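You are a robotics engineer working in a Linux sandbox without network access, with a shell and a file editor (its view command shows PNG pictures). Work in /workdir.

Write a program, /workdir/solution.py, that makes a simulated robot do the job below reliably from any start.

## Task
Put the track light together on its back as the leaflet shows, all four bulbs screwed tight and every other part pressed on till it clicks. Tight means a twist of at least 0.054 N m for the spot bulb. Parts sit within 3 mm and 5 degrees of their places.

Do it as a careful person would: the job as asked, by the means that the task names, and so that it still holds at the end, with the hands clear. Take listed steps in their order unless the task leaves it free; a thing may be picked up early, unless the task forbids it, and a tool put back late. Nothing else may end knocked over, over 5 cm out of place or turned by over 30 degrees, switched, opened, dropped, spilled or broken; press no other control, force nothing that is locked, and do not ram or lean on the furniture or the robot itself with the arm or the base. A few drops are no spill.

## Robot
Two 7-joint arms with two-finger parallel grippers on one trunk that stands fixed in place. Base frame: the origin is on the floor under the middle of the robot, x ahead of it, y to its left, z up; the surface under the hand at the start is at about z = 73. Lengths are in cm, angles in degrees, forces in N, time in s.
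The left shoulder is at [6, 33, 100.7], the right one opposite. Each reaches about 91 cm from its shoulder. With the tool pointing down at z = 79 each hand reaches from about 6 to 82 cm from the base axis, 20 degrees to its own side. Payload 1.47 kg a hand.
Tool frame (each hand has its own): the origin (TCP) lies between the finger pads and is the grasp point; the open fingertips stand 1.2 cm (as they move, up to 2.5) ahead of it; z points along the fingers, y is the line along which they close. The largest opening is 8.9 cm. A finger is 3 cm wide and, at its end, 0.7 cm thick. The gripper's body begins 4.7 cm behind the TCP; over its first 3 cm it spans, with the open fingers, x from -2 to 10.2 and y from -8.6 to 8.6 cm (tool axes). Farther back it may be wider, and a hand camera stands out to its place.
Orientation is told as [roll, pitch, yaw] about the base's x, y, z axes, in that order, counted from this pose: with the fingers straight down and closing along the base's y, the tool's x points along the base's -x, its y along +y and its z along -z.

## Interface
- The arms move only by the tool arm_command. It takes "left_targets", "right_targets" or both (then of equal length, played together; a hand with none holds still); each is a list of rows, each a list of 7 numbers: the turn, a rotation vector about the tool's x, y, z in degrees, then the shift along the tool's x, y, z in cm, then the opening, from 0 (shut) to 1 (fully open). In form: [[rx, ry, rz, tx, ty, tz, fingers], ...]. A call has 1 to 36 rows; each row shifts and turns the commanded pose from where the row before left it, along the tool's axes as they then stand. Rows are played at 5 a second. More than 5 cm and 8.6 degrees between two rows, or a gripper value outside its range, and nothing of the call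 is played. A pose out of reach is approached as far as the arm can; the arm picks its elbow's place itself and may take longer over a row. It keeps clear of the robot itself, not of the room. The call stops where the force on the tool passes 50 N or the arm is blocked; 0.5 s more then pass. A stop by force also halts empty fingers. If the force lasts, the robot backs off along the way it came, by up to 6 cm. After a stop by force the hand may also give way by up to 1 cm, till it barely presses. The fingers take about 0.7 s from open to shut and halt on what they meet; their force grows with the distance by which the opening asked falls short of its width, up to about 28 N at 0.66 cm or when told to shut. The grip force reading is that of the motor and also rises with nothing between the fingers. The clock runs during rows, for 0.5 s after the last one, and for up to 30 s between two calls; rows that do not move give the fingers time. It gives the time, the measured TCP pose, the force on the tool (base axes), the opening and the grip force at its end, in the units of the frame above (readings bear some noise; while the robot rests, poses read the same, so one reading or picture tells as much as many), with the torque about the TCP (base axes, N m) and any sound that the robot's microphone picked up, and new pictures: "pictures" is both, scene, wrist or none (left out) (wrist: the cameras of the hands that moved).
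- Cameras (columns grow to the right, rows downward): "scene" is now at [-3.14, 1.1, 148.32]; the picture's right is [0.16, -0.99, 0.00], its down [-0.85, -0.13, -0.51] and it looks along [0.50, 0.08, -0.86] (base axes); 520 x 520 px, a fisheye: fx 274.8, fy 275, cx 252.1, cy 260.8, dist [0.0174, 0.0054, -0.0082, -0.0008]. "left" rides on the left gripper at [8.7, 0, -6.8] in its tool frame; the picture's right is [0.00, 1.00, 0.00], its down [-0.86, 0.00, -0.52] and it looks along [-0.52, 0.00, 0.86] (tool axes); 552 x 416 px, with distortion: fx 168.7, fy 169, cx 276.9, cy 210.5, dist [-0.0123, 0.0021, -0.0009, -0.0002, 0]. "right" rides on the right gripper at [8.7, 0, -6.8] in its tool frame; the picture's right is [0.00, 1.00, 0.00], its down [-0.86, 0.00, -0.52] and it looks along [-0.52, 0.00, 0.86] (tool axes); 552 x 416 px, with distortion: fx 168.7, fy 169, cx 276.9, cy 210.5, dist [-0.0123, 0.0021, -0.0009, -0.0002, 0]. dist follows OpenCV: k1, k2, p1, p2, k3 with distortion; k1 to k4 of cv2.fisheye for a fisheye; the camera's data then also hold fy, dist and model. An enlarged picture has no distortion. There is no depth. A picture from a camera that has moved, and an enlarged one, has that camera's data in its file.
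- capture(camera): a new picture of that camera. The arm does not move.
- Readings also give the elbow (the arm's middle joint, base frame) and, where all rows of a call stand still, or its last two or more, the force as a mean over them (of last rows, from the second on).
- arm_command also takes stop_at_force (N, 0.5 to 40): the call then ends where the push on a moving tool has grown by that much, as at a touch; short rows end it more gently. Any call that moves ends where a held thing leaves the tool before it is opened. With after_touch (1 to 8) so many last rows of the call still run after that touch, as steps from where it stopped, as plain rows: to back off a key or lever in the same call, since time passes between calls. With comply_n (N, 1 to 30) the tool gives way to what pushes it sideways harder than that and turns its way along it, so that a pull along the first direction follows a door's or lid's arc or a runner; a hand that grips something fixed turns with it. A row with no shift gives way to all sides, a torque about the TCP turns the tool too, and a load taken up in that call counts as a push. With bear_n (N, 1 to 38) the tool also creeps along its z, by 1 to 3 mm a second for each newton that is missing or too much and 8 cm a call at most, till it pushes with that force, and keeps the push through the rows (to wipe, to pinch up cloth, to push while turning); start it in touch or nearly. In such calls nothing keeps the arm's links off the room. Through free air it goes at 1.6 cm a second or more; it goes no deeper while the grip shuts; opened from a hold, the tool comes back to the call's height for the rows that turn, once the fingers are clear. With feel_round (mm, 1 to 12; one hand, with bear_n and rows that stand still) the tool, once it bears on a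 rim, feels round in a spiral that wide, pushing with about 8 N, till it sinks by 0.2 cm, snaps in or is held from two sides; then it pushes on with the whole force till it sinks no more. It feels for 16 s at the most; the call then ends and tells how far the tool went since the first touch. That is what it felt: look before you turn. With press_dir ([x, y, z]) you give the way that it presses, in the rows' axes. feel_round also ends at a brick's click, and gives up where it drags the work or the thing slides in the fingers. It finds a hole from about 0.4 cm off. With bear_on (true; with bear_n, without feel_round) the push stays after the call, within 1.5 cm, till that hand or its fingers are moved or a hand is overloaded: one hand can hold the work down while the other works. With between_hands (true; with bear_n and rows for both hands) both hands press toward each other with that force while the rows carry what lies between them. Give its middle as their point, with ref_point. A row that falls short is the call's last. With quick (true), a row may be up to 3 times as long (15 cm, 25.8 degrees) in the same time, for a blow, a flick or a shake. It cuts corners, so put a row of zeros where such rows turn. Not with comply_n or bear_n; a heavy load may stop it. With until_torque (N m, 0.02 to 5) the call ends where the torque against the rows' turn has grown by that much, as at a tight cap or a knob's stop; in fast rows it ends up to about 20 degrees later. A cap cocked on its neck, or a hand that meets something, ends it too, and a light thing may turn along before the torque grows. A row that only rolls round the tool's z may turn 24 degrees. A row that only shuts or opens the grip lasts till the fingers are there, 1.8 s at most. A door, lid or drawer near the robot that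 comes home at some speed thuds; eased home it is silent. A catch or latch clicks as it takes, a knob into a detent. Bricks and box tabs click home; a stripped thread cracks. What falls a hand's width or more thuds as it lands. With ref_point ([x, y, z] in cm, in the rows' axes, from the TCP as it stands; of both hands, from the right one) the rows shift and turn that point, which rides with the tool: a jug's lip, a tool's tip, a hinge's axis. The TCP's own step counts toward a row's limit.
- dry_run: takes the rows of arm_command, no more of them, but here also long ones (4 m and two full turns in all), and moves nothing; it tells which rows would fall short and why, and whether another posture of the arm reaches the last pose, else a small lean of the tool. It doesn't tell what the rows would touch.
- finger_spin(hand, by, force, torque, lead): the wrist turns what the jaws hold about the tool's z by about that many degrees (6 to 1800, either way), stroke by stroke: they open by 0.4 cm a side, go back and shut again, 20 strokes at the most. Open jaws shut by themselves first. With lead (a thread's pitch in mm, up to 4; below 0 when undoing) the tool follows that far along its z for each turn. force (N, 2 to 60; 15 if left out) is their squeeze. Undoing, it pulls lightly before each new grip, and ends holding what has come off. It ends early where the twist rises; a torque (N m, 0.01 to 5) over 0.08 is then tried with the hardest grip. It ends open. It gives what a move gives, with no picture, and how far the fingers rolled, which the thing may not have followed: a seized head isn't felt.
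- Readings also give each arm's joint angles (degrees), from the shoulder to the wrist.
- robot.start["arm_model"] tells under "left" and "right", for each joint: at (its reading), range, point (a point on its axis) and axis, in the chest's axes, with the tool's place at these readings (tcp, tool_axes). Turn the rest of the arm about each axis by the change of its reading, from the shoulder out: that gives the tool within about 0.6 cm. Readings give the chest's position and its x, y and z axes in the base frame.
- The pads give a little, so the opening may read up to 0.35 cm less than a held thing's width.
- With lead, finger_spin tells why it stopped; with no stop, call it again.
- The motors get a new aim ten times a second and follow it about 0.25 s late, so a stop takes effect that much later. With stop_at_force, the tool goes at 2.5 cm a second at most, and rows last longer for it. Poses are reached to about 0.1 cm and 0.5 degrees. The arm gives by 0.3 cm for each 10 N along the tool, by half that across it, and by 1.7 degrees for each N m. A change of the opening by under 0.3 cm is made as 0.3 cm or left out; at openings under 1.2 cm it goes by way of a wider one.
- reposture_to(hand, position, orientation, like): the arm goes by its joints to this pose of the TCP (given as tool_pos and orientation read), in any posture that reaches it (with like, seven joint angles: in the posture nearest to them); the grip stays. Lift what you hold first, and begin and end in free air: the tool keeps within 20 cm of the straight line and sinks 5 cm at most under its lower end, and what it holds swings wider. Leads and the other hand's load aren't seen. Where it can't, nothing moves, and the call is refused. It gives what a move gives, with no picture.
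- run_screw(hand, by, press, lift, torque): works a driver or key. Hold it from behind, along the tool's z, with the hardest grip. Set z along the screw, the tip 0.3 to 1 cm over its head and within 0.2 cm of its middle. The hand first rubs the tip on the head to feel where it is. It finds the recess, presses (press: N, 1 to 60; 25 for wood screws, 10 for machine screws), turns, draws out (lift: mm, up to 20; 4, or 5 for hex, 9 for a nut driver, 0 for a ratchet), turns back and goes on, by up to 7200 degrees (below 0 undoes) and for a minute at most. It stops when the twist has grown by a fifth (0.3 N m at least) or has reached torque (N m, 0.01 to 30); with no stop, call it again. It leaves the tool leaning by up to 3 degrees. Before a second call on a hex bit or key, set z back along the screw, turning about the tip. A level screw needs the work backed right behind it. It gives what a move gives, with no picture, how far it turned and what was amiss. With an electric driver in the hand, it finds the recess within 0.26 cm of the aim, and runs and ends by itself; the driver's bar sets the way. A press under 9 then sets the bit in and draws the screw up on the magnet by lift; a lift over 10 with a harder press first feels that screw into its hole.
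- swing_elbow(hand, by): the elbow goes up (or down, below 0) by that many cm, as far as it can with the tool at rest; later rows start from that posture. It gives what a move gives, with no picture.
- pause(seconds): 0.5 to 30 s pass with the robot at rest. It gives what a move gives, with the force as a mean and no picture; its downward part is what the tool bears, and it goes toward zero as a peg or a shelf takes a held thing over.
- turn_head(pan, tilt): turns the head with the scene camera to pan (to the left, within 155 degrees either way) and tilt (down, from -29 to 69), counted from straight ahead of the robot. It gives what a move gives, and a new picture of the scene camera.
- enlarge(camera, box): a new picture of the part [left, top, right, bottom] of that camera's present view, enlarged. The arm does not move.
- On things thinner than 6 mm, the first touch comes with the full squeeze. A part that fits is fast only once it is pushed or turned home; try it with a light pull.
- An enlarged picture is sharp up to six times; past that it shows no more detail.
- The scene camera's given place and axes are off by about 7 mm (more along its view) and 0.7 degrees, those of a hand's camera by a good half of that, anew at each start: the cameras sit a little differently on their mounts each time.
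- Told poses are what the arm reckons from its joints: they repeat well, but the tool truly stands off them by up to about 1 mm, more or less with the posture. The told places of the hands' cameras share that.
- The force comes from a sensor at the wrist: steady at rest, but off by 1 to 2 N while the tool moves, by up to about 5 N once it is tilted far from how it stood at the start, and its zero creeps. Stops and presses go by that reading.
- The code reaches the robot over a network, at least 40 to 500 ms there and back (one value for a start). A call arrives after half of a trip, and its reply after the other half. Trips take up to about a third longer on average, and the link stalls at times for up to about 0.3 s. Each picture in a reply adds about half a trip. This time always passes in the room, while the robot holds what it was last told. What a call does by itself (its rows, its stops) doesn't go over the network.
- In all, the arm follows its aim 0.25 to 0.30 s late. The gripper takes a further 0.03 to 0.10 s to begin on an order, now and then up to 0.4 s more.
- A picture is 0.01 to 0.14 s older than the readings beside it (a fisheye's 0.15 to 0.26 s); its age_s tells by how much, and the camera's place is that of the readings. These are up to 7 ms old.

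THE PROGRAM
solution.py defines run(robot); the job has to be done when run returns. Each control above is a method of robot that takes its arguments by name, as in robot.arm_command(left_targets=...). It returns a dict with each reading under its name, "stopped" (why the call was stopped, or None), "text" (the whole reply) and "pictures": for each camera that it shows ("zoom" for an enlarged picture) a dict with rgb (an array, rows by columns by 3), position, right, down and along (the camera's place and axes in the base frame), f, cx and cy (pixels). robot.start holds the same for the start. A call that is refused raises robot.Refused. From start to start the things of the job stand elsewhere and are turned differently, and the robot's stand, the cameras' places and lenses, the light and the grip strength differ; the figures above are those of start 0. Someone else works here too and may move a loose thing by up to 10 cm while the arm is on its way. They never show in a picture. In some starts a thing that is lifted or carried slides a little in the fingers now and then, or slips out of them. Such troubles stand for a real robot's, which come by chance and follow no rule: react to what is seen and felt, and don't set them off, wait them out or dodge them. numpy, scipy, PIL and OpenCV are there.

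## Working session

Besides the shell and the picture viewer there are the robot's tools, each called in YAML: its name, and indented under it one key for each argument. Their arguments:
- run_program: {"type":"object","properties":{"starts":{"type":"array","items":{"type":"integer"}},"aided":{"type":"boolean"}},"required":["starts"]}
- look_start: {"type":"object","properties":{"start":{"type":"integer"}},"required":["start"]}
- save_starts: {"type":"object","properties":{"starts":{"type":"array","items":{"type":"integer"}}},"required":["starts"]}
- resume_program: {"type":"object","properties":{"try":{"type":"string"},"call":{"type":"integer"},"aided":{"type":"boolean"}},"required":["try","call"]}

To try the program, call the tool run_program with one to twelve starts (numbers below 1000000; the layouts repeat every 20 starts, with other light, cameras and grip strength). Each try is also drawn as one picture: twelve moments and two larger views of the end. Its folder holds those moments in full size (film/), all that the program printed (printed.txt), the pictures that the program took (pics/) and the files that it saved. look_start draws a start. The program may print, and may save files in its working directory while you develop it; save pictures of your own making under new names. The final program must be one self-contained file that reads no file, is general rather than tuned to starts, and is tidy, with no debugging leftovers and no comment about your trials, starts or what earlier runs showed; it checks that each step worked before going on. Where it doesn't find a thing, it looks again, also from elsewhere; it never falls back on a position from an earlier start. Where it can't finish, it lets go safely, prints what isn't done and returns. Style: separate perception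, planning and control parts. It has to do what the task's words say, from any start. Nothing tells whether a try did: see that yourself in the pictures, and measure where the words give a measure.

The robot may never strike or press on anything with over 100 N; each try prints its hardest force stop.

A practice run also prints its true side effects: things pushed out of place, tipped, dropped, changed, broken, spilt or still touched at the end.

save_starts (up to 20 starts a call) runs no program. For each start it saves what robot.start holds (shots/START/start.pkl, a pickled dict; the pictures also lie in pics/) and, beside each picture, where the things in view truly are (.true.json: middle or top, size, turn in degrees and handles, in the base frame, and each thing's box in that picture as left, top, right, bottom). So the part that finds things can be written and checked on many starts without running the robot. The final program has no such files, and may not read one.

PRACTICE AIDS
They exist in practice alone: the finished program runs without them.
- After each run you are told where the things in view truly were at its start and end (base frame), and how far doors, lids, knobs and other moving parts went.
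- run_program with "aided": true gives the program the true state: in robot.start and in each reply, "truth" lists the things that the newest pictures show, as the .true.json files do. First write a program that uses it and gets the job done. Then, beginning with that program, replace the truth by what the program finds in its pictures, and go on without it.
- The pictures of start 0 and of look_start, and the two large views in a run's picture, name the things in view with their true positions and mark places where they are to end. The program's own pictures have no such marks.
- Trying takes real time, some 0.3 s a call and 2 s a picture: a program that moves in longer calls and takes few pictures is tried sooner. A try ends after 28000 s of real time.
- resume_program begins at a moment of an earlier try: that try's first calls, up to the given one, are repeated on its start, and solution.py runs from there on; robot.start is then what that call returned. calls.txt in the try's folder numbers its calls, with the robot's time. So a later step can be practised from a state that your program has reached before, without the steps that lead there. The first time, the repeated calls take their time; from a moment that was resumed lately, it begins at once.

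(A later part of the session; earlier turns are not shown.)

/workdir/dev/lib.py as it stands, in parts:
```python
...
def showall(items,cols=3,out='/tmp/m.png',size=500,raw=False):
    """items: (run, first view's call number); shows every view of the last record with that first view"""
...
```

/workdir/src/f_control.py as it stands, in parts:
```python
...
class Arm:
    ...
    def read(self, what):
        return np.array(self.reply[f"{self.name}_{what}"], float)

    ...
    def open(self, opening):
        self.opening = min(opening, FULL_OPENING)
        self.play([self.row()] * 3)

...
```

run_program:
  starts: [0,20,9,24,44,45]

```text
start 0: the program ran to its end; ended at 1492 s after 681 calls; force stops 0; side effects: none; picture: runs/027_start0/film.png
truly, at the start (base frame, cm): end stop middle [70.8, 39.2, 76.2], turned -90.0 degrees; track adapter middle [54.5, 25.7, 78.8], turned -90.0 degrees; track adapter middle [54.5, -13.3, 78.8], turned -90.0 degrees; track adapter middle [54.5, -22.3, 78.8], turned -90.0 degrees; end stop middle [70.8, -35.8, 76.2], turned -90.0 degrees; lamp holder middle [45.5, 16.9, 77.2], turned -90.0 degrees; lamp holder middle [45.5, -4.1, 77.2], turned -90.0 degrees; power connector middle [63.0, 39.2, 76.2], turned -90.0 degrees; lamp holder middle [45.5, -13.5, 77.2], turned -90.0 degrees; spot bulb middle [45.5, 35.2, 78.3], turned -90.0 degrees; connector cover middle [63.5, -36.6, 76.9], turned -90.0 degrees; spot bulb middle [45.5, -22.8, 78.3], turned -90.0 degrees; spot bulb middle [45.5, -31.8, 78.3], turned -90.0 degrees; lamp shade middle [54.5, 35.2, 77.7], turned -90.0 degrees; track adapter middle [54.5, 16.7, 78.8], turned -90.0 degrees; lamp shade middle [54.5, -3.8, 77.7], turned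 -90.0 degrees
truly, at the end (base frame, cm): end stop middle [66.0, 30.4, 77.6], turned 90.0 degrees; track adapter middle [66.0, 24.2, 80.2], turned -90.0 degrees; track adapter middle [66.0, -10.3, 80.2], turned -90.0 degrees; track adapter middle [66.1, -20.8, 80.2], turned -90.0 degrees; end stop middle [66.1, -27.0, 77.6], turned -90.0 degrees; lamp holder middle [66.0, 24.2, 85.2], turned -104.0 degrees; lamp holder middle [66.0, -10.3, 85.2], turned -104.0 degrees; power connector middle [66.0, 1.7, 77.6], turned -90.0 degrees; lamp holder middle [66.1, -20.8, 85.2], turned -95.0 degrees; spot bulb middle [66.1, 13.7, 88.4], turned -88.0 degrees; connector cover middle [66.0, 1.7, 77.7], turned -90.0 degrees; spot bulb middle [66.1, -10.3, 88.4], turned 4.0 degrees; spot bulb middle [66.1, -20.8, 88.4], turned -95.0 degrees; lamp shade middle [66.0, 24.2, 89.5], turned -90.0 degrees; track adapter middle [66.0, 13.7, 80.2], turned -90.0 degrees; lamp shade middle [66.1, -10.3, 89.5], turned -90.0 degrees
139 TEST end stop p
172 end stop: toppled
186 end stop: it isn't where it was
651 TEST bulb r
682 bulb: toppled
687 bulb: it isn't where it was
1065 bulb: it isn't where it was
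1492 The track light is put together.
cpu 155 []

start 20: the program ran to its end; ended at 1399 s after 631 calls; force stops 0; side effects: none; picture: runs/027_start20/film.png
truly, at the start (base frame, cm): end stop middle [70.8, 39.2, 76.2], turned -90.0 degrees; track adapter middle [54.5, 25.7, 78.8], turned -90.0 degrees; track adapter middle [54.5, -13.3, 78.8], turned -90.0 degrees; track adapter middle [54.5, -22.3, 78.8], turned -90.0 degrees; end stop middle [70.8, -35.8, 76.2], turned -90.0 degrees; lamp holder middle [45.5, 16.9, 77.2], turned -90.0 degrees; lamp holder middle [45.5, -4.1, 77.2], turned -90.0 degrees; power connector middle [63.0, 39.2, 76.2], turned -90.0 degrees; lamp holder middle [45.5, -13.5, 77.2], turned -90.0 degrees; spot bulb middle [45.5, 35.2, 78.3], turned -90.0 degrees; connector cover middle [63.5, -36.6, 76.9], turned -90.0 degrees; spot bulb middle [45.5, -22.8, 78.3], turned -90.0 degrees; spot bulb middle [45.5, -31.8, 78.3], turned -90.0 degrees; lamp shade middle [54.5, 35.2, 77.7], turned -90.0 degrees; track adapter middle [54.5, 16.7, 78.8], turned -90.0 degrees; lamp shade middle [54.5, -3.8, 77.7], turned -90.0 degrees
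truly, at the end (base frame, cm): end stop middle [66.2, 30.4, 77.6], turned -90.0 degrees; track adapter middle [66.2, 24.2, 80.2], turned -91.0 degrees; track adapter middle [66.0, -10.3, 80.2], turned -90.0 degrees; track adapter middle [66.1, 13.7, 80.2], turned 90.0 degrees; end stop middle [66.0, -27.0, 77.6], turned -90.0 degrees; lamp holder middle [66.2, 24.2, 85.2], turned -95.0 degrees; lamp holder middle [66.0, -10.3, 85.2], turned -96.0 degrees; power connector middle [66.1, 1.7, 77.6], turned -90.0 degrees; lamp holder middle [66.0, -20.8, 85.2], turned -95.0 degrees; spot bulb middle [66.2, 13.7, 88.4], turned -101.0 degrees; connector cover middle [66.1, 1.7, 77.7], turned -90.0 degrees; spot bulb middle [66.0, -20.8, 88.4], turned -95.0 degrees; spot bulb middle [66.1, -10.3, 88.4], turned -96.0 degrees; lamp shade middle [66.2, 13.7, 89.5], turned 95.0 degrees; track adapter middle [66.0, -20.8, 80.2], turned -90.0 degrees; lamp shade middle [66.1, -10.3, 89.5], turned -90.0 degrees
252 TEST adapter R
283 adapter: toppled
286 adapter: it isn't where it was
1165 TEST shade p
1195 shade: toppled
1200 shade: it isn't where it was
1399 The track light is put together.
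cpu 147 []

start 9: the program ran to its end; ended at 1740 s after 579 calls; force stops 0; side effects: none; picture: runs/027_start9/film.png
truly, at the start (base frame, cm): end stop middle [70.8, 39.2, 76.2], turned -90.0 degrees; track adapter middle [54.5, 25.7, 78.8], turned -90.0 degrees; track adapter middle [54.5, -13.3, 78.8], turned -90.0 degrees; track adapter middle [54.5, -22.3, 78.8], turned -90.0 degrees; end stop middle [70.8, -35.8, 76.2], turned -90.0 degrees; lamp holder middle [45.5, 16.9, 77.2], turned -90.0 degrees; lamp holder middle [45.5, -4.1, 77.2], turned -90.0 degrees; power connector middle [63.0, 39.2, 76.2], turned -90.0 degrees; lamp holder middle [45.5, -13.5, 77.2], turned -90.0 degrees; spot bulb middle [45.5, 35.2, 78.3], turned -90.0 degrees; connector cover middle [63.5, -36.6, 76.9], turned -90.0 degrees; spot bulb middle [45.5, -22.8, 78.3], turned -90.0 degrees; spot bulb middle [45.5, -31.8, 78.3], turned -90.0 degrees; lamp shade middle [54.5, 35.2, 77.7], turned -90.0 degrees; track adapter middle [54.5, 16.7, 78.8], turned -90.0 degrees; lamp shade middle [54.5, -3.8, 77.7], turned -90.0 degrees
truly, at the end (base frame, cm): end stop middle [65.9, 30.4, 77.6], turned -90.0 degrees; track adapter middle [65.9, 24.2, 80.2], turned -90.0 degrees; track adapter middle [66.0, -10.3, 80.2], turned -90.0 degrees; track adapter middle [66.0, -20.8, 80.2], turned -91.0 degrees; end stop middle [66.0, -27.0, 77.6], turned -90.0 degrees; lamp holder middle [66.0, -10.3, 85.2], turned 107.0 degrees; lamp holder middle [65.9, 13.7, 85.2], turned -90.0 degrees; power connector middle [65.9, 1.7, 77.6], turned -90.0 degrees; lamp holder middle [66.0, -20.8, 85.2], turned -120.0 degrees; spot bulb middle [45.5, 35.2, 78.3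], turned -90.0 degrees; connector cover middle [65.9, 1.7, 77.7], turned -90.0 degrees; spot bulb middle [66.0, -20.8, 88.4], turned -120.0 degrees; spot bulb middle [66.1, -10.3, 88.4], turned -117.0 degrees; lamp shade middle [54.5, 35.2, 77.7], turned -90.0 degrees; track adapter middle [65.9, 13.7, 80.2], turned -90.0 degrees; lamp shade middle [54.5, -3.8, 77.7], turned -90.0 degrees
399 TEST holder p
432 holder: toppled
438 holder: it isn't where it was
916 TEST bulb p
946 bulb: toppled
952 bulb: it isn't where it was
1718 Given up: one bulb is nowhere to be seen
1740 Not done: 2 x bulb, 4 x shade
cpu 712 []

start 24: the program ran to its end; ended at 1542 s after 520 calls; force stops 0; side effects: none; picture: runs/027_start24/film.png
truly, at the start (base frame, cm): end stop middle [70.8, 39.2, 76.2], turned -90.0 degrees; track adapter middle [54.5, 25.7, 78.8], turned -90.0 degrees; track adapter middle [54.5, -13.3, 78.8], turned -90.0 degrees; track adapter middle [54.5, -22.3, 78.8], turned -90.0 degrees; end stop middle [70.8, -35.8, 76.2], turned -90.0 degrees; lamp holder middle [45.5, 16.9, 77.2], turned -90.0 degrees; lamp holder middle [45.5, -4.1, 77.2], turned -90.0 degrees; power connector middle [63.0, 39.2, 76.2], turned -90.0 degrees; lamp holder middle [45.5, -13.5, 77.2], turned -90.0 degrees; spot bulb middle [45.5, 35.2, 78.3], turned -90.0 degrees; connector cover middle [63.5, -36.6, 76.9], turned -90.0 degrees; spot bulb middle [45.5, -22.8, 78.3], turned -90.0 degrees; spot bulb middle [45.5, -31.8, 78.3], turned -90.0 degrees; lamp shade middle [54.5, 35.2, 77.7], turned -90.0 degrees; track adapter middle [54.5, 16.7, 78.8], turned -90.0 degrees; lamp shade middle [54.5, -3.8, 77.7], turned -90.0 degrees
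truly, at the end (base frame, cm): end stop middle [66.0, 30.4, 77.6], turned 90.0 degrees; track adapter middle [66.0, 24.2, 80.2], turned -90.0 degrees; track adapter middle [65.8, -10.3, 80.2], turned -90.0 degrees; track adapter middle [65.9, -20.8, 80.2], turned -90.0 degrees; end stop middle [65.9, -27.0, 77.6], turned -90.0 degrees; lamp holder middle [66.0, 24.2, 85.2], turned -90.0 degrees; lamp holder middle [65.8, -10.3, 85.2], turned -90.0 degrees; power connector middle [65.9, 1.7, 77.6], turned -90.0 degrees; lamp holder middle [65.9, -20.8, 85.2], turned -91.0 degrees; spot bulb middle [45.5, 35.2, 78.3], turned -90.0 degrees; connector cover middle [65.9, 1.7, 77.7], turned -90.0 degrees; spot bulb middle [49.4, -22.8, 78.3], turned -88.0 degrees; spot bulb middle [45.5, -31.8, 78.3], turned -90.0 degrees; lamp shade middle [54.5, 35.2, 77.7], turned -90.0 degrees; track adapter middle [66.0, 13.7, 80.2], turned -90.0 degrees; lamp shade middle [54.5, -3.8, 77.7], turned -90.0 degrees
133 TEST end stop p
165 end stop: toppled
171 end stop: it isn't where it was
651 TEST bulb r
683 bulb: toppled
688 bulb: it isn't where it was
1524 Given up: one bulb is nowhere to be seen
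1542 Not done: 4 x bulb, 4 x shade
cpu 769 []

start 44: the program ran to its end; ended at 1592 s after 359 calls; force stops 0; side effects: tl stem3 is still touched; picture: runs/027_start44/film.png
truly, at the start (base frame, cm): end stop middle [70.8, 39.2, 76.2], turned -90.0 degrees; track adapter middle [54.5, 25.7, 78.8], turned -90.0 degrees; track adapter middle [54.5, -13.3, 78.8], turned -90.0 degrees; track adapter middle [54.5, -22.3, 78.8], turned -90.0 degrees; end stop middle [70.8, -35.8, 76.2], turned -90.0 degrees; lamp holder middle [45.5, 16.9, 77.2], turned -90.0 degrees; lamp holder middle [45.5, -4.1, 77.2], turned -90.0 degrees; power connector middle [63.0, 39.2, 76.2], turned -90.0 degrees; lamp holder middle [45.5, -13.5, 77.2], turned -90.0 degrees; spot bulb middle [45.5, 35.2, 78.3], turned -90.0 degrees; connector cover middle [63.5, -36.6, 76.9], turned -90.0 degrees; spot bulb middle [45.5, -22.8, 78.3], turned -90.0 degrees; spot bulb middle [45.5, -31.8, 78.3], turned -90.0 degrees; lamp shade middle [54.5, 35.2, 77.7], turned -90.0 degrees; track adapter middle [54.5, 16.7, 78.8], turned -90.0 degrees; lamp shade middle [54.5, -3.8, 77.7], turned -90.0 degrees
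truly, at the end (base frame, cm): end stop middle [65.8, 30.4, 77.6], turned -90.0 degrees; track adapter middle [65.8, 24.2, 80.2], turned -90.0 degrees; track adapter middle [54.6, -13.1, 78.8], turned -90.0 degrees; track adapter middle [43.1, -26.8, 101.6], turned 89.0 degrees; end stop middle [66.0, -27.0, 77.6], turned -90.0 degrees; lamp holder middle [45.5, 16.9, 77.2], turned -90.0 degrees; lamp holder middle [45.5, -4.1, 77.2], turned -90.0 degrees; power connector middle [65.9, 1.7, 77.6], turned -90.0 degrees; lamp holder middle [45.5, -13.5, 77.2], turned -90.0 degrees; spot bulb middle [45.5, 35.2, 78.3], turned -90.0 degrees; connector cover middle [65.9, 1.7, 77.7], turned -90.0 degrees; spot bulb middle [45.5, -22.8, 78.3], turned -90.0 degrees; spot bulb middle [45.5, -31.8, 78.3], turned -90.0 degrees; lamp shade middle [54.5, 35.2, 77.7], turned -90.0 degrees; track adapter middle [66.0, -20.8, 80.2], turned -90.0 degrees; lamp shade middle [54.5, -3.8, 77.7], turned -90.0 degrees
274 TEST adapter R
310 adapter: toppled
314 adapter: it isn't where it was
472 adapter: it isn't where it was
1581 Given up: one adapter is nowhere to be seen
1592 Not done: 2 x adapter, 4 x holder, 4 x bulb, 4 x shade
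cpu 1473 []

start 45: the program ran to its end; ended at 1848 s after 774 calls; force stops 0; side effects: none; picture: runs/027_start45/film.png
truly, at the start (base frame, cm): end stop middle [70.8, 39.2, 76.2], turned -90.0 degrees; track adapter middle [54.5, 25.7, 78.8], turned -90.0 degrees; track adapter middle [54.5, -13.3, 78.8], turned -90.0 degrees; track adapter middle [54.5, -22.3, 78.8], turned -90.0 degrees; end stop middle [70.8, -35.8, 76.2], turned -90.0 degrees; lamp holder middle [45.5, 16.9, 77.2], turned -90.0 degrees; lamp holder middle [45.5, -4.1, 77.2], turned -90.0 degrees; power connector middle [63.0, 39.2, 76.2], turned -90.0 degrees; lamp holder middle [45.5, -13.5, 77.2], turned -90.0 degrees; spot bulb middle [45.5, 35.2, 78.3], turned -90.0 degrees; connector cover middle [63.5, -36.6, 76.9], turned -90.0 degrees; spot bulb middle [45.5, -22.8, 78.3], turned -90.0 degrees; spot bulb middle [45.5, -31.8, 78.3], turned -90.0 degrees; lamp shade middle [54.5, 35.2, 77.7], turned -90.0 degrees; track adapter middle [54.5, 16.7, 78.8], turned -90.0 degrees; lamp shade middle [54.5, -3.8, 77.7], turned -90.0 degrees
truly, at the end (base frame, cm): end stop middle [65.9, 30.4, 77.6], turned -90.0 degrees; track adapter middle [54.5, 25.7, 78.8], turned -90.0 degrees; track adapter middle [54.5, -13.3, 78.8], turned -90.0 degrees; track adapter middle [54.5, -22.3, 78.8], turned -90.0 degrees; end stop middle [61.5, -8.5, 76.1], turned 180.0 degrees; lamp holder middle [45.5, 16.9, 77.2], turned -90.0 degrees; lamp holder middle [45.5, -4.1, 77.2], turned -90.0 degrees; power connector middle [63.0, 39.2, 76.2], turned -90.0 degrees; lamp holder middle [45.5, -13.5, 77.2], turned -90.0 degrees; spot bulb middle [45.5, 35.2, 78.3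], turned -90.0 degrees; connector cover middle [63.5, -36.6, 76.9], turned -90.0 degrees; spot bulb middle [45.5, -22.8, 78.3], turned -90.0 degrees; spot bulb middle [45.5, -31.8, 78.3], turned -90.0 degrees; lamp shade middle [54.5, 35.2, 77.7], turned -90.0 degrees; track adapter middle [54.5, 16.7, 78.8], turned -90.0 degrees; lamp shade middle [54.5, -3.8, 77.7], turned -90.0 degrees
108 end stop: it isn't where it was
225 end stop: it can't be gripped
999 end stop: it can't be gripped
1735 end stop: it isn't where it was
1758 end stop: it isn't where it was
1784 end stop: it isn't where it was
1818 end stop: it isn't where it was
1844 end stop: it isn't where it was
1844 Given up: one end stop can't be put on
1848 Not done: 1 x end stop, 1 x power connector, 1 x cover, 4 x adapter, 4 x holder, 4 x bulb, 4 x shade
cpu 925 []
```

```bash
cd /workdir; awk '$1>=100 && $1<=260' runs/027_start45/log.txt | grep -v '   \. ' | cut -c1-330
```

```text
 108.0 #59    find_upright end stop -> (<71.80 -34.11 74.73 y0.1 t0.0,0.0> m=0.27)
 108.0 #59    refine_standing end stop -> <71.35 -36.41 74.74 y90.2 t-0.0,0.0> m=0.18 chg [0.42 -0.77 0.02]
 108.0 #59    refine_standing end stop -> <71.80 -33.27 74.71 y0.2 t0.0,-0.0> m=0.35 chg [0.00 0.84 -0.02]
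 108.0 #59    find_again end stop -> <71.80 -33.27 74.71 y0.2 t0.0,-0.0> m=0.35
 108.0 #59 PRINT end stop: it isn't where it was
 108.0 #59 >>> search end stop
 114.2 #63    find_anyhow end stop [70.94 -35.64 74.80] 3 -> (([70.71 -29.50 76.10] [-0.19 0.98 0.03] 0.53) ([70.72 -29.50 76.07] [-0.19 0.98 0.02] 0.51) ([70.72 -29.53 76.10] [-0.18 0.98 -0.01] 0.49) ([70.64 -29.46 76.20] [-0.21 0.97 0.09] 0.48) ([71.75 -29.33 76.37] [0.16 -0.99 -0.01] 0.47))
 128.7 #67    find_anyhow end stop [70.71 -29.50 74.80] 1 -> (([70.80 -29.52 76.06] [-0.17 0.98 -0.01] 0.56) ([70.80 -29.52 76.06] [-0.17 0.98 -0.01] 0.55) ([70.80 -29.51 76.06] [-0.17 0.98 -0.01] 0.55) ([70.81 -29.48 76.12] [-0.18 0.98 -0.02] 0.43) ([71.01 -29.69 76.34] [-0.17 0.96 -0.22] 0.39))
 134.8 #68 ===== install end stop<70.91 39.09 74.63 y90.1 t-0.0,0.0> 28.70
 141.0 #71    find_upright end stop -> (<70.82 39.26 74.68 y90.0 t0.0,0.0> m=0.88)
 141.0 #71    refine_standing end stop -> <70.82 39.25 74.68 y89.8 t-0.0,0.0> m=0.88 chg [-0.09 0.16 0.05]
 141.0 #71    refine_standing end stop -> <70.82 39.25 74.69 y89.8 t0.0,0.0> m=0.88 chg [0.00 -0.00 0.01]
 141.0 #71    find_again end stop -> <70.82 39.25 74.69 y89.8 t0.0,0.0> m=0.88
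 144.0 #74    refine_standing end stop -> <70.79 39.29 74.70 y90.0 t0.0,0.0> m=0.82 chg [-0.03 0.04 0.01]
 144.0 #74 < straddle end stop<70.79 39.29 74.70 y90.0 t0.0,0.0> grip<70.82 39.25 78.67 y89.8 t0.0,0.0> 3.50/5.10 -> True
 149.8 #77    refine_held end stop -> <65.98 33.86 84.17 y90.1 t0.3,0.1> m=0.79 chg [-0.00 0.01 -0.05]
 149.8 #78    refine_standing track -> <65.91 1.64 74.78 y89.9 t0.0,0.0> m=0.77 chg [-0.15 0.01 0.05]
 165.5 #85 < insert <65.97 30.34 76.18 y89.9 t0.0,0.0> -> True [-0.02 0.13 -0.12] True
 169.2 #88    refine_standing end stop -> <65.95 30.42 76.12 y90.0 t-0.0,0.0> m=0.80 chg [-0.02 0.08 -0.05]
 169.2 #88 < inspect end stop<65.95 30.42 76.12 y90.0 t-0.0,0.0> <65.97 30.34 76.18 y89.9 t0.0,0.0> -> True [-0.02 0.08 -0.05]
 169.2 #88 < press_home <65.97 30.34 76.18 y89.9 t0.0,0.0> -> True
 169.2 #88 >>> pick_up end stop<71.04 -30.89 76.09 y100.1 t-10.1,79.9>
 179.4 #92    find_again end stop -> <71.05 -30.91 76.07 y99.8 t-9.8,80.1> m=0.88
 182.7 #95    refine_freely end stop <71.05 -30.91 76.07 y99.8 t-9.8,80.1> -> <71.08 -30.91 76.08 y99.9 t-9.9,80.1> m=0.88 chg [0.03 0.00 -0.00] [-0.21 -0.04 0.05] each (0.88)
 182.7 #95 < straddle end stop<71.08 -30.91 76.08 y99.9 t-9.9,80.1> grip<70.95 -30.29 77.68 y-80.2 t0.0,0.0> 3.50/5.10 -> True
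 185.6 #96 >>> put_down
 201.9 #101 >>> pick_up end stop<60.14 -8.48 76.10 y-0.3 t88.7,-0.3>
 207.4 #104    find_again end stop -> <60.13 -8.46 76.28 y-0.3 t83.5,-0.2> m=0.63
 210.7 #107    refine_freely end stop <60.13 -8.46 76.28 y-0.3 t83.5,-0.2> -> <60.51 -8.50 76.13 y1.8 t87.1,1.8> m=0.43 chg [0.38 0.01 0.06] [-1.97 -8.85 2.05] each (0.43)
 210.7 #107 < straddle end stop<60.13 -8.46 76.28 y-0.3 t83.5,-0.2> grip<61.88 -8.47 77.74 y179.7 t0.0,0.0> 3.50/5.10 -> False
 213.9 #110    find_again end stop -> <60.15 -8.45 76.31 y-0.4 t83.3,-0.3> m=0.61
 217.1 #113    refine_freely end stop <60.15 -8.45 76.31 y-0.4 t83.3,-0.3> -> <60.14 -8.45 76.05 y0.1 t88.3,0.1> m=0.42 chg [-0.00 0.00 -0.13] [-1.07 -5.08 0.41] each (0.42)
 217.1 #113 < straddle end stop<60.15 -8.45 76.31 y-0.4 t83.3,-0.3> grip<61.89 -8.46 77.76 y179.6 t0.0,0.0> 3.50/5.10 -> False
 220.2 #116    find_again end stop -> <60.15 -8.45 76.31 y-0.5 t82.9,-0.3> m=0.64
 223.5 #119    refine_freely end stop <60.15 -8.45 76.31 y-0.5 t82.9,-0.3> -> <60.13 -8.46 76.06 y0.2 t88.2,0.2> m=0.43 chg [-0.00 0.00 -0.13] [-1.13 -5.24 0.58] each (0.43)
 223.5 #119 < straddle end stop<60.15 -8.45 76.31 y-0.5 t82.9,-0.3> grip<61.89 -8.46 77.76 y179.5 t0.0,0.0> 3.50/5.10 -> False
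 225.4 #120 PRINT end stop: it can't be gripped
 225.4 #120 >>> search end stop
 231.7 #124    find_anyhow end stop [61.54 -8.46 74.80] 3 -> (([61.41 -8.53 76.25] [0.99 0.00 -0.14] 0.54) ([61.76 -8.57 75.91] [0.98 0.02 0.17] 0.54) ([61.76 -8.57 75.91] [0.99 0.02 0.17] 0.54) ([61.41 -8.52 76.25] [0.99 -0.00 -0.15] 0.53) ([61.64 -8.55 76.00] [1.00 0.01 0.07] 0.47))
 245.9 #128    find_anyhow end stop [61.41 -8.53 74.80] 1 -> (([61.59 -8.46 76.06] [1.00 -0.00 -0.00] 0.51) ([61.59 -8.46 76.06] [1.00 -0.00 -0.00] 0.51) ([61.59 -8.46 76.06] [1.00 0.00 -0.00] 0.50) ([61.59 -8.45 76.06] [1.00 0.00 0.00] 0.49) ([62.35 -8.66 76.19] [0.82 0.03 0.57] 0.38))
 252.7 #132    find_anyhow end stop [61.54 -8.46 73.00] 3 -> (([62.00 -8.71 74.74] [0.99 0.01 0.16] 0.45) ([62.07 -8.75 74.78] [0.98 -0.00 0.19] 0.44) ([62.00 -8.74 74.73] [0.99 -0.01 0.16] 0.43) ([62.01 -8.75 74.71] [0.99 -0.00 0.16] 0.43) ([62.01 -8.76 74.62] [0.99 -0.00 0.14] 0.41))
```

```bash
cd /workdir && awk '$1>=310 && $1<=480' runs/027_start44/log.txt | cut -c1-270 | grep -v 'find_upright\|refine_standing' | tail -62
```

```text
 370.8 #162    . l arm_ 4  (42.95 42.10 104.99) (0.00 0.10 89.90) F (-0.60 -0.10 0.10) T (0.03 -0.10 -0.01) w 4.80 q (3 -19 -14 122 -5 76 -99)
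 373.9 #163    . r arm_ 11  (54.38 16.82 86.74) (-0.10 -0.20 -89.50) F (-0.30 -0.70 0.50) T (0.11 -0.03 0.00) w 4.83 q (47 54 -2 51 1 74 -45)
 375.4 #164    . r arm_ 3 {'stop_at_force': 10} (54.49 16.83 86.15) (-0.10 -0.20 -89.50) F (-0.80 -0.40 0.50) T (0.06 -0.10 0.01) w 4.83 q (46 54 -2 51 1 73 -45)
 375.4 #165    find_again adapter -> <54.28 16.69 74.84 y89.8 t-0.0,-0.0> m=0.80
 377.4 #166    . r arm_ 1  (54.24 16.64 86.12) (0.30 0.40 -90.00) F (-0.40 -0.30 0.30) T (0.04 -0.06 0.00) w 4.83 q (47 52 -2 55 2 71 -45)
 381.5 #167    . r arm_ 16 {'stop_at_force': 10} (54.31 16.66 78.97) (0.30 0.40 -90.00) F (-0.20 -0.50 0.90) T (0.08 -0.02 0.00) w 4.83 q (46 57 -1 60 1 62 -44)
 381.5 #168 < straddle adapter<54.27 16.67 74.81 y89.8 t-0.0,-0.0> grip<54.28 16.69 78.99 y-90.2 t0.0,0.0> 3.20/4.80 -> True
 385.0 #169    . r arm_ 8  (54.32 16.67 79.00) (0.40 0.40 -90.50) F (-0.20 -0.40 0.90) T (0.05 -0.02 0.00) w 3.20 q (46 57 -1 59 1 62 -44)
 390.1 #170    . r arm_ 21  (66.10 -24.17 88.48) (-0.10 0.20 -89.50) F (-0.70 -0.30 0.10) T (0.06 -0.08 0.00) w 3.20 q (15 31 -9 88 5 61 -85)
 390.1 #171    refine_held adapter -> <65.93 -24.22 83.38 y90.1 t-0.1,1.2> m=0.73 chg [-0.13 -0.02 -0.91]
 394.3 #173    . r arm_ 3  (65.95 -20.70 88.40) (-0.40 1.70 -89.60) F (-0.90 0.00 0.40) T (0.00 -0.12 0.00) w 3.20 q (17 32 -7 87 6 61 -83)
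 397.4 #174    . r arm_ 6 {'stop_at_force': 10} (66.03 -20.86 84.07) (0.10 1.20 -89.60) F (-0.50 -0.10 0.20) T (0.02 -0.05 0.01) w 3.20 q (16 34 -7 90 6 55 -83)
 398.9 #175    . r arm_ 3 {'stop_at_force': 10} (65.91 -20.78 83.56) (0.10 1.20 -89.70) F (-0.30 -0.60 0.50) T (0.08 -0.03 0.00) w 3.20 q (16 35 -7 90 6 54 -83)
 400.3 #176    . r arm_ 3 {'stop_at_force': 10} (65.95 -20.77 83.12) (0.10 1.20 -89.70) F (-1.00 -0.30 0.10) T (0.04 -0.13 0.00) w 3.20 q (16 35 -7 90 6 53 -83)
 402.6 #177    . r arm_ 11 {'stop_at_force': 5} (65.96 -20.79 82.21) (0.10 1.20 -89.70) F (-0.30 0.00 0.40) T (0.00 -0.10 0.00) w 3.20 q (16 36 -6 91 6 52 -83) stopped in row 7 (right hand): the force on the tool changed by as much as was asked; the commanded pose now l
 405.5 #178    . r arm_ 10 {'bear_n': 25.0, 'comply_n': 3, 'press_dir': [-0.020942419883356957, -0.0017449455865458463, 0.9997791607221713]} (65.99 -20.82 81.29) (0.10 1.70 -89.60) F (-5.00 -1.10 25.00) T (0.09 0.13 0.01) w 3.20 q (16 37 -6 91 7 51 -83) heard: snap
 405.5 #178 < insert <65.83 -20.72 76.26 y90.1 t0.0,0.0> -> True [0.05 -0.01 -0.07] True
 408.0 #179    . r arm_ 3  (65.99 -20.83 81.30) (0.10 1.70 -89.60) F (-0.90 -0.20 1.00) T (0.03 -0.12 0.01) w 4.80 q (15 36 -6 91 6 51 -83)
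 410.1 #180    . r arm_ 6  (65.53 -20.84 86.60) (-0.70 -0.30 -89.60) F (-0.70 -0.40 0.70) T (0.07 -0.09 0.00) w 4.80 q (17 32 -6 88 4 59 -81)
 410.1 #181 < inspect adapter<65.86 -20.76 76.23 y89.9 t-0.1,0.1> <65.83 -20.72 76.26 y90.1 t0.0,0.0> -> True [0.03 -0.05 -0.03]
 410.1 #181 < press_home <65.83 -20.72 76.26 y90.1 t0.0,0.0> -> True
 414.0 #182    . r arm_ 12  (43.03 -29.99 105.05) (-0.30 -0.30 -90.00) F (-0.70 -0.40 0.30) T (0.07 -0.09 0.00) w 4.80 q (14 -20 -8 123 -3 77 -82)
 414.0 #182 ===== install adapter<54.46 25.78 74.66 y89.9 t-0.0,0.0> 22.50
 416.9 #183    . l arm_ 10  (54.45 25.73 86.63) (0.00 0.00 89.90) F (-0.40 0.10 -0.50) T (0.00 -0.06 0.01) w 4.80 q (12 11 -4 121 1 48 -82)
 418.4 #184    . l arm_ 3 {'stop_at_force': 10} (54.44 25.86 86.16) (0.00 0.00 89.90) F (-0.40 0.10 -0.30) T (0.00 -0.06 0.01) w 4.80 q (12 11 -4 121 1 47 -82)
 418.4 #185    find_again adapter -> <54.49 25.81 74.66 y89.9 t-0.0,-0.0> m=0.86
 420.6 #186    . l arm_ 1  (54.44 25.74 86.15) (0.00 0.00 89.90) F (-0.40 -0.10 -0.20) T (0.02 -0.06 0.01) w 4.80 q (12 11 -4 121 1 47 -82)
 424.6 #187    . l arm_ 16 {'stop_at_force': 10} (54.50 25.77 78.78) (0.00 0.00 89.90) F (-0.50 -0.20 -0.20) T (0.04 -0.07 0.00) w 4.80 q (12 19 -3 123 2 36 -83)
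 424.6 #188 < straddle adapter<54.50 25.81 74.69 y89.9 t-0.0,-0.0> grip<54.49 25.81 78.82 y89.9 t0.0,0.0> 3.20/4.80 -> True
 427.9 #189    . l arm_ 8  (54.51 25.76 78.81) (0.00 0.00 89.90) F (-0.20 -0.20 0.00) T (0.03 -0.04 0.00) w 3.20 q (12 19 -3 123 2 36 -83)
 431.2 #190    . l arm_ 12  (65.69 27.70 87.39) (0.00 0.00 89.90) F (-0.60 -0.10 -0.60) T (0.02 -0.09 0.00) w 3.20 q (8 29 -3 91 2 58 -86)
 431.2 #191    refine_held adapter -> <65.65 27.74 83.23 y89.8 t0.1,0.1> m=0.79 chg [-0.03 -0.01 -0.03]
 434.1 #193    . l arm_ 3  (65.84 24.25 87.32) (0.00 0.00 90.50) F (-0.40 0.00 -0.60) T (0.01 -0.06 0.00) w 3.20 q (10 31 -2 90 1 58 -82)
 437.0 #194    . l arm_ 6 {'stop_at_force': 10} (65.80 24.19 83.05) (-0.40 -0.10 90.00) F (-0.30 -0.30 -0.60) T (0.05 -0.04 0.00) w 3.20 q (10 33 -2 93 1 52 -82)
 438.5 #195    . l arm_ 3 {'stop_at_force': 10} (65.81 24.20 82.53) (-0.40 -0.10 90.00) F (-0.60 -0.10 -0.50) T (0.02 -0.08 0.00) w 3.20 q (10 34 -2 93 1 51 -82)
 440.0 #196    . l arm_ 3 {'stop_at_force': 10} (65.79 24.24 82.06) (-0.30 -0.50 89.90) F (-0.30 0.00 -0.80) T (0.01 -0.04 0.00) w 3.20 q (12 34 -4 93 2 51 -83)
 442.3 #197    . l arm_ 11 {'stop_at_force': 5} (65.82 24.25 81.14) (-0.30 -0.50 89.90) F (0.00 -0.10 -0.50) T (0.04 -0.06 0.00) w 3.20 q (11 35 -4 93 2 50 -83) stopped in row 8 (left hand): the force on the tool changed by as much as was asked; the commanded pose now l
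 445.2 #198    . l arm_ 10 {'bear_n': 25.0, 'comply_n': 3, 'press_dir': [0.008726535498373935, 0.005235764461960769, 0.9999482158335473]} (65.83 24.26 80.23) (-0.40 -0.10 90.00) F (-3.30 1.90 22.90) T (-0.08 0.16 -0.03) w 3.20 q (11 36 -3 93 2 49 -83) heard: snap
 445.2 #198 < insert <65.78 24.25 76.19 y90.1 t0.0,0.0> -> True [0.04 0.06 -0.11] True
 447.4 #199    . l arm_ 3  (65.83 24.27 80.23) (-0.30 -0.10 90.00) F (-0.20 -0.10 -0.20) T (0.02 -0.03 0.00) w 4.80 q (11 36 -3 94 2 49 -83)
 449.7 #200    . l arm_ 7  (65.34 24.27 86.54) (0.90 -0.30 90.00) F (-0.40 -0.30 -0.10) T (0.06 -0.06 -0.01) w 4.80 q (11 31 -3 91 1 58 -82)
 449.7 #201 < inspect adapter<65.79 24.32 76.08 y89.8 t0.0,-0.2> <65.78 24.25 76.19 y90.1 t0.0,0.0> -> True [0.00 0.07 -0.11]
 449.7 #201 < press_home <65.78 24.25 76.19 y90.1 t0.0,0.0> -> True
 449.7 #201 >>> pick_up adapter<51.00 -18.58 78.68 y87.8 t2.0,63.5>
 453.7 #202    . l arm_ 12  (43.08 30.09 105.00) (0.00 0.30 90.00) F (-0.20 -0.20 -0.20) T (0.04 -0.03 0.00) w 4.80 q (9 -21 -4 124 -1 76 -84)
 456.3 #203    . r arm_ 9  (50.99 -18.01 86.83) (-0.10 -0.20 -92.00) F (-0.70 -0.20 0.40) T (0.05 -0.09 0.01) w 3.12 q (20 8 -1 124 0 47 -69)
 458.6 #204    . r arm_ 5 {'stop_at_force': 10} (51.05 -18.06 84.16) (-0.20 0.30 -92.50) F (-0.50 -0.10 0.90) T (0.02 -0.05 0.01) w 3.12 q (19 11 -1 125 0 43 -69)
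 458.6 #205    find_again adapter -> <51.03 -18.57 78.78 y88.1 t1.8,63.2> m=0.80
 460.3 #206    . r arm_ 1  (51.05 -18.04 84.18) (0.40 -0.10 -92.00) F (-0.50 -0.30 0.40) T (0.05 -0.06 0.01) w 3.12 q (20 10 -1 126 0 42 -69)
 463.0 #207    . r arm_ 9 {'stop_at_force': 10} (51.08 -18.09 80.32) (0.40 -0.10 -92.00) F (-0.30 -1.00 2.10) T (0.11 -0.09 0.00) w 3.20 q (19 15 -1 127 0 36 -69)
 463.0 #208    refine_freely adapter <51.03 -18.57 78.78 y88.1 t1.8,63.2> -> <50.94 -18.53 78.73 y87.6 t2.2,63.4> m=0.74 chg [-0.06 0.05 -0.04] [0.20 -0.09 -0.42] each (0.74)
 463.0 #208 < straddle adapter<50.94 -18.53 78.73 y87.6 t2.2,63.4> grip<51.05 -18.04 80.26 y-91.9 t0.0,0.0> 1.54/3.14 -> True
 466.3 #209    . r arm_ 8  (51.09 -18.08 80.32) (0.40 -0.10 -92.00) F (-1.20 -1.10 3.20) T (0.13 -0.09 0.02) w 3.20 q (19 15 -1 127 0 36 -69)
 468.3 #210    . r arm_ 3  (51.03 -18.07 80.28) (0.30 -0.10 -92.00) F (-1.20 -0.90 0.60) T (0.13 -0.15 0.01) w 3.20 q (19 15 -1 127 0 36 -69)
 470.1 #211    . r arm_ 5  (51.07 -18.07 84.16) (0.30 -0.10 -92.00) F (-0.80 -0.40 0.10) T (0.07 -0.11 0.01) w 3.20 q (19 10 -1 126 0 42 -69)
 471.6 #212    . r arm_ 3 {'stop_at_force': 10} (51.04 -17.98 84.32) (0.30 -0.10 -92.00) F (-1.10 -0.30 0.30) T (0.05 -0.15 0.01) w 3.20 q (19 10 -1 125 0 43 -69)
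 471.6 #213    find_again adapter -> <50.96 -18.65 78.71 y88.1 t2.3,63.9> m=0.19
 471.6 #213 PRINT adapter: it isn't where it was
 471.6 #213 >>> search adapter
 474.7 #214    . r arm_ 8  (46.13 -18.93 98.85) (-0.30 0.10 -90.40) F (-0.70 -0.20 0.40) T (0.04 -0.09 0.01) w 3.20 q (19 -9 0 123 0 66 -70)
 477.2 #216    . r arm_ 6  (56.12 -18.96 98.81) (0.00 0.10 -89.90) F (-0.60 -0.80 0.70) T (0.12 -0.09 0.01) w 3.20 q (17 8 -2 102 0 68 -74)
 477.2 #217    find_anyhow adapter [51.10 -14.95 74.82] 3 -> (([45.79 -16.03 79.10] [0.13 -0.07 -0.99] 0.24) ([54.64 -21.41 78.60] [-0.16 0.75 0.64] 0.23) ([55.12 -19.93 79.88] [0.04 -0.05 -1.00] 0.23) ([54.53 -21.24 78.99] [-0.15 0.81 0.57] 0.21) ([54.44 -21.05 79.19] 
```

```bash
cd /workdir && awk '$1>=1715' runs/027_start45/log.txt | grep -v '   \. ' | cut -c1-200 | head -24; cat > /tmp/s.py <<'E'
exec(open('dev/lib.py').read())
showall([('027_start45',n) for n in (92,104,107,126)],cols=4,size=400,raw=True)
E
python3 /tmp/s.py
```

```text
1715.5 #716    find_anyhow end stop [42.50 44.37 73.00] 1 -> (([42.31 44.41 74.35] [-0.09 -0.36 0.93] 0.33) ([42.34 44.27 73.74] [0.02 0.01 1.00] 0.31) ([41.87 43.81 73.76] [0.04 0.01 1.00] 0.30) ([42
1722.7 #720    find_anyhow end stop [36.66 30.28 73.00] 1 -> (([34.13 28.00 74.47] [0.01 -0.06 1.00] 0.27) ([34.45 27.47 74.30] [-0.44 -0.06 0.90] 0.26) ([34.18 27.46 74.28] [0.01 -0.05 1.00] 0.26) ([
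1722.7 #720 >>> pick_up end stop<61.72 -41.54 73.21 y89.1 t2.4,21.5>
1735.0 #725    find_again end stop -> <61.74 -41.53 73.20 y88.5 t2.4,21.6> m=0.11
1735.0 #725 PRINT end stop: it isn't where it was
1735.0 #725 >>> search end stop
1740.0 #729    find_anyhow end stop [61.78 -41.03 74.80] 3 -> (([62.09 -41.15 75.37] [-0.14 0.21 0.97] 0.53) ([61.47 -40.98 76.02] [-0.07 0.76 0.64] 0.51) ([61.96 -41.16 75.87] [-0.09 0.56 0.82] 0.45)
1751.7 #733    find_anyhow end stop [62.09 -41.15 74.80] 1 -> (([61.99 -40.47 76.26] [0.01 -0.09 -1.00] 0.62) ([61.77 -40.46 76.08] [-0.02 0.80 0.60] 0.52) ([61.13 -39.98 76.31] [-0.03 0.28 0.96] 0.40
1751.7 #733 >>> pick_up end stop<61.97 -40.34 77.66 y90.7 t-0.7,5.3>
1757.7 #736    find_again end stop -> <61.96 -40.40 77.71 y87.8 t-0.5,5.9> m=0.22
1757.7 #736 PRINT end stop: it isn't where it was
1757.7 #736 >>> search end stop
1762.3 #740    find_anyhow end stop [61.99 -40.47 74.80] 3 -> (([61.47 -40.71 76.52] [-0.04 -0.98 0.21] 0.48) ([61.97 -40.80 76.08] [-0.03 -0.98 0.21] 0.48) ([61.78 -40.77 75.46] [0.28 -0.09 0.95] 0.4
1777.0 #744    find_anyhow end stop [61.47 -40.71 74.80] 1 -> (([62.04 -40.49 76.17] [0.03 -0.03 -1.00] 0.65) ([60.97 -39.96 76.24] [0.01 0.31 0.95] 0.44) ([61.50 -40.09 76.20] [0.04 -0.02 1.00] 0.41)
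1777.0 #744 >>> pick_up end stop<62.00 -40.45 77.57 y91.0 t-1.6,1.6>
1784.0 #747    find_again end stop -> <62.00 -40.45 77.57 y91.0 t-1.6,1.6> m=0.00
1784.0 #747 PRINT end stop: it isn't where it was
1784.0 #747 >>> search end stop
1788.6 #751    find_anyhow end stop [62.04 -40.49 74.80] 3 -> (([64.86 -40.56 76.55] [-0.05 -0.98 0.17] 0.62) ([63.53 -40.61 76.15] [-0.05 -0.98 0.17] 0.61) ([62.00 -40.50 76.66] [-0.07 -0.98 0.20] 0.
1804.5 #755    find_anyhow end stop [64.86 -40.56 74.80] 1 -> (([61.29 -39.61 76.14] [0.01 -0.00 1.00] 0.57) ([61.75 -40.06 76.15] [0.00 0.00 1.00] 0.54) ([62.09 -39.80 76.39] [0.01 -0.95 -0.32] 0.54)
1811.2 #759    find_anyhow end stop [62.00 -40.50 74.80] 1 -> (([62.00 -40.50 76.15] [0.04 -0.01 -1.00] 0.67) ([61.90 -39.87 76.34] [-0.02 -0.92 -0.38] 0.57) ([61.83 -40.12 76.19] [0.01 0.04 1.00] 0.4
1811.2 #759 >>> pick_up end stop<61.95 -40.48 77.55 y90.7 t-2.1,0.8>
1817.8 #762    find_again end stop -> <61.95 -40.48 77.55 y90.7 t-2.1,0.8> m=0.00
1817.8 #762 PRINT end stop: it isn't where it was
```

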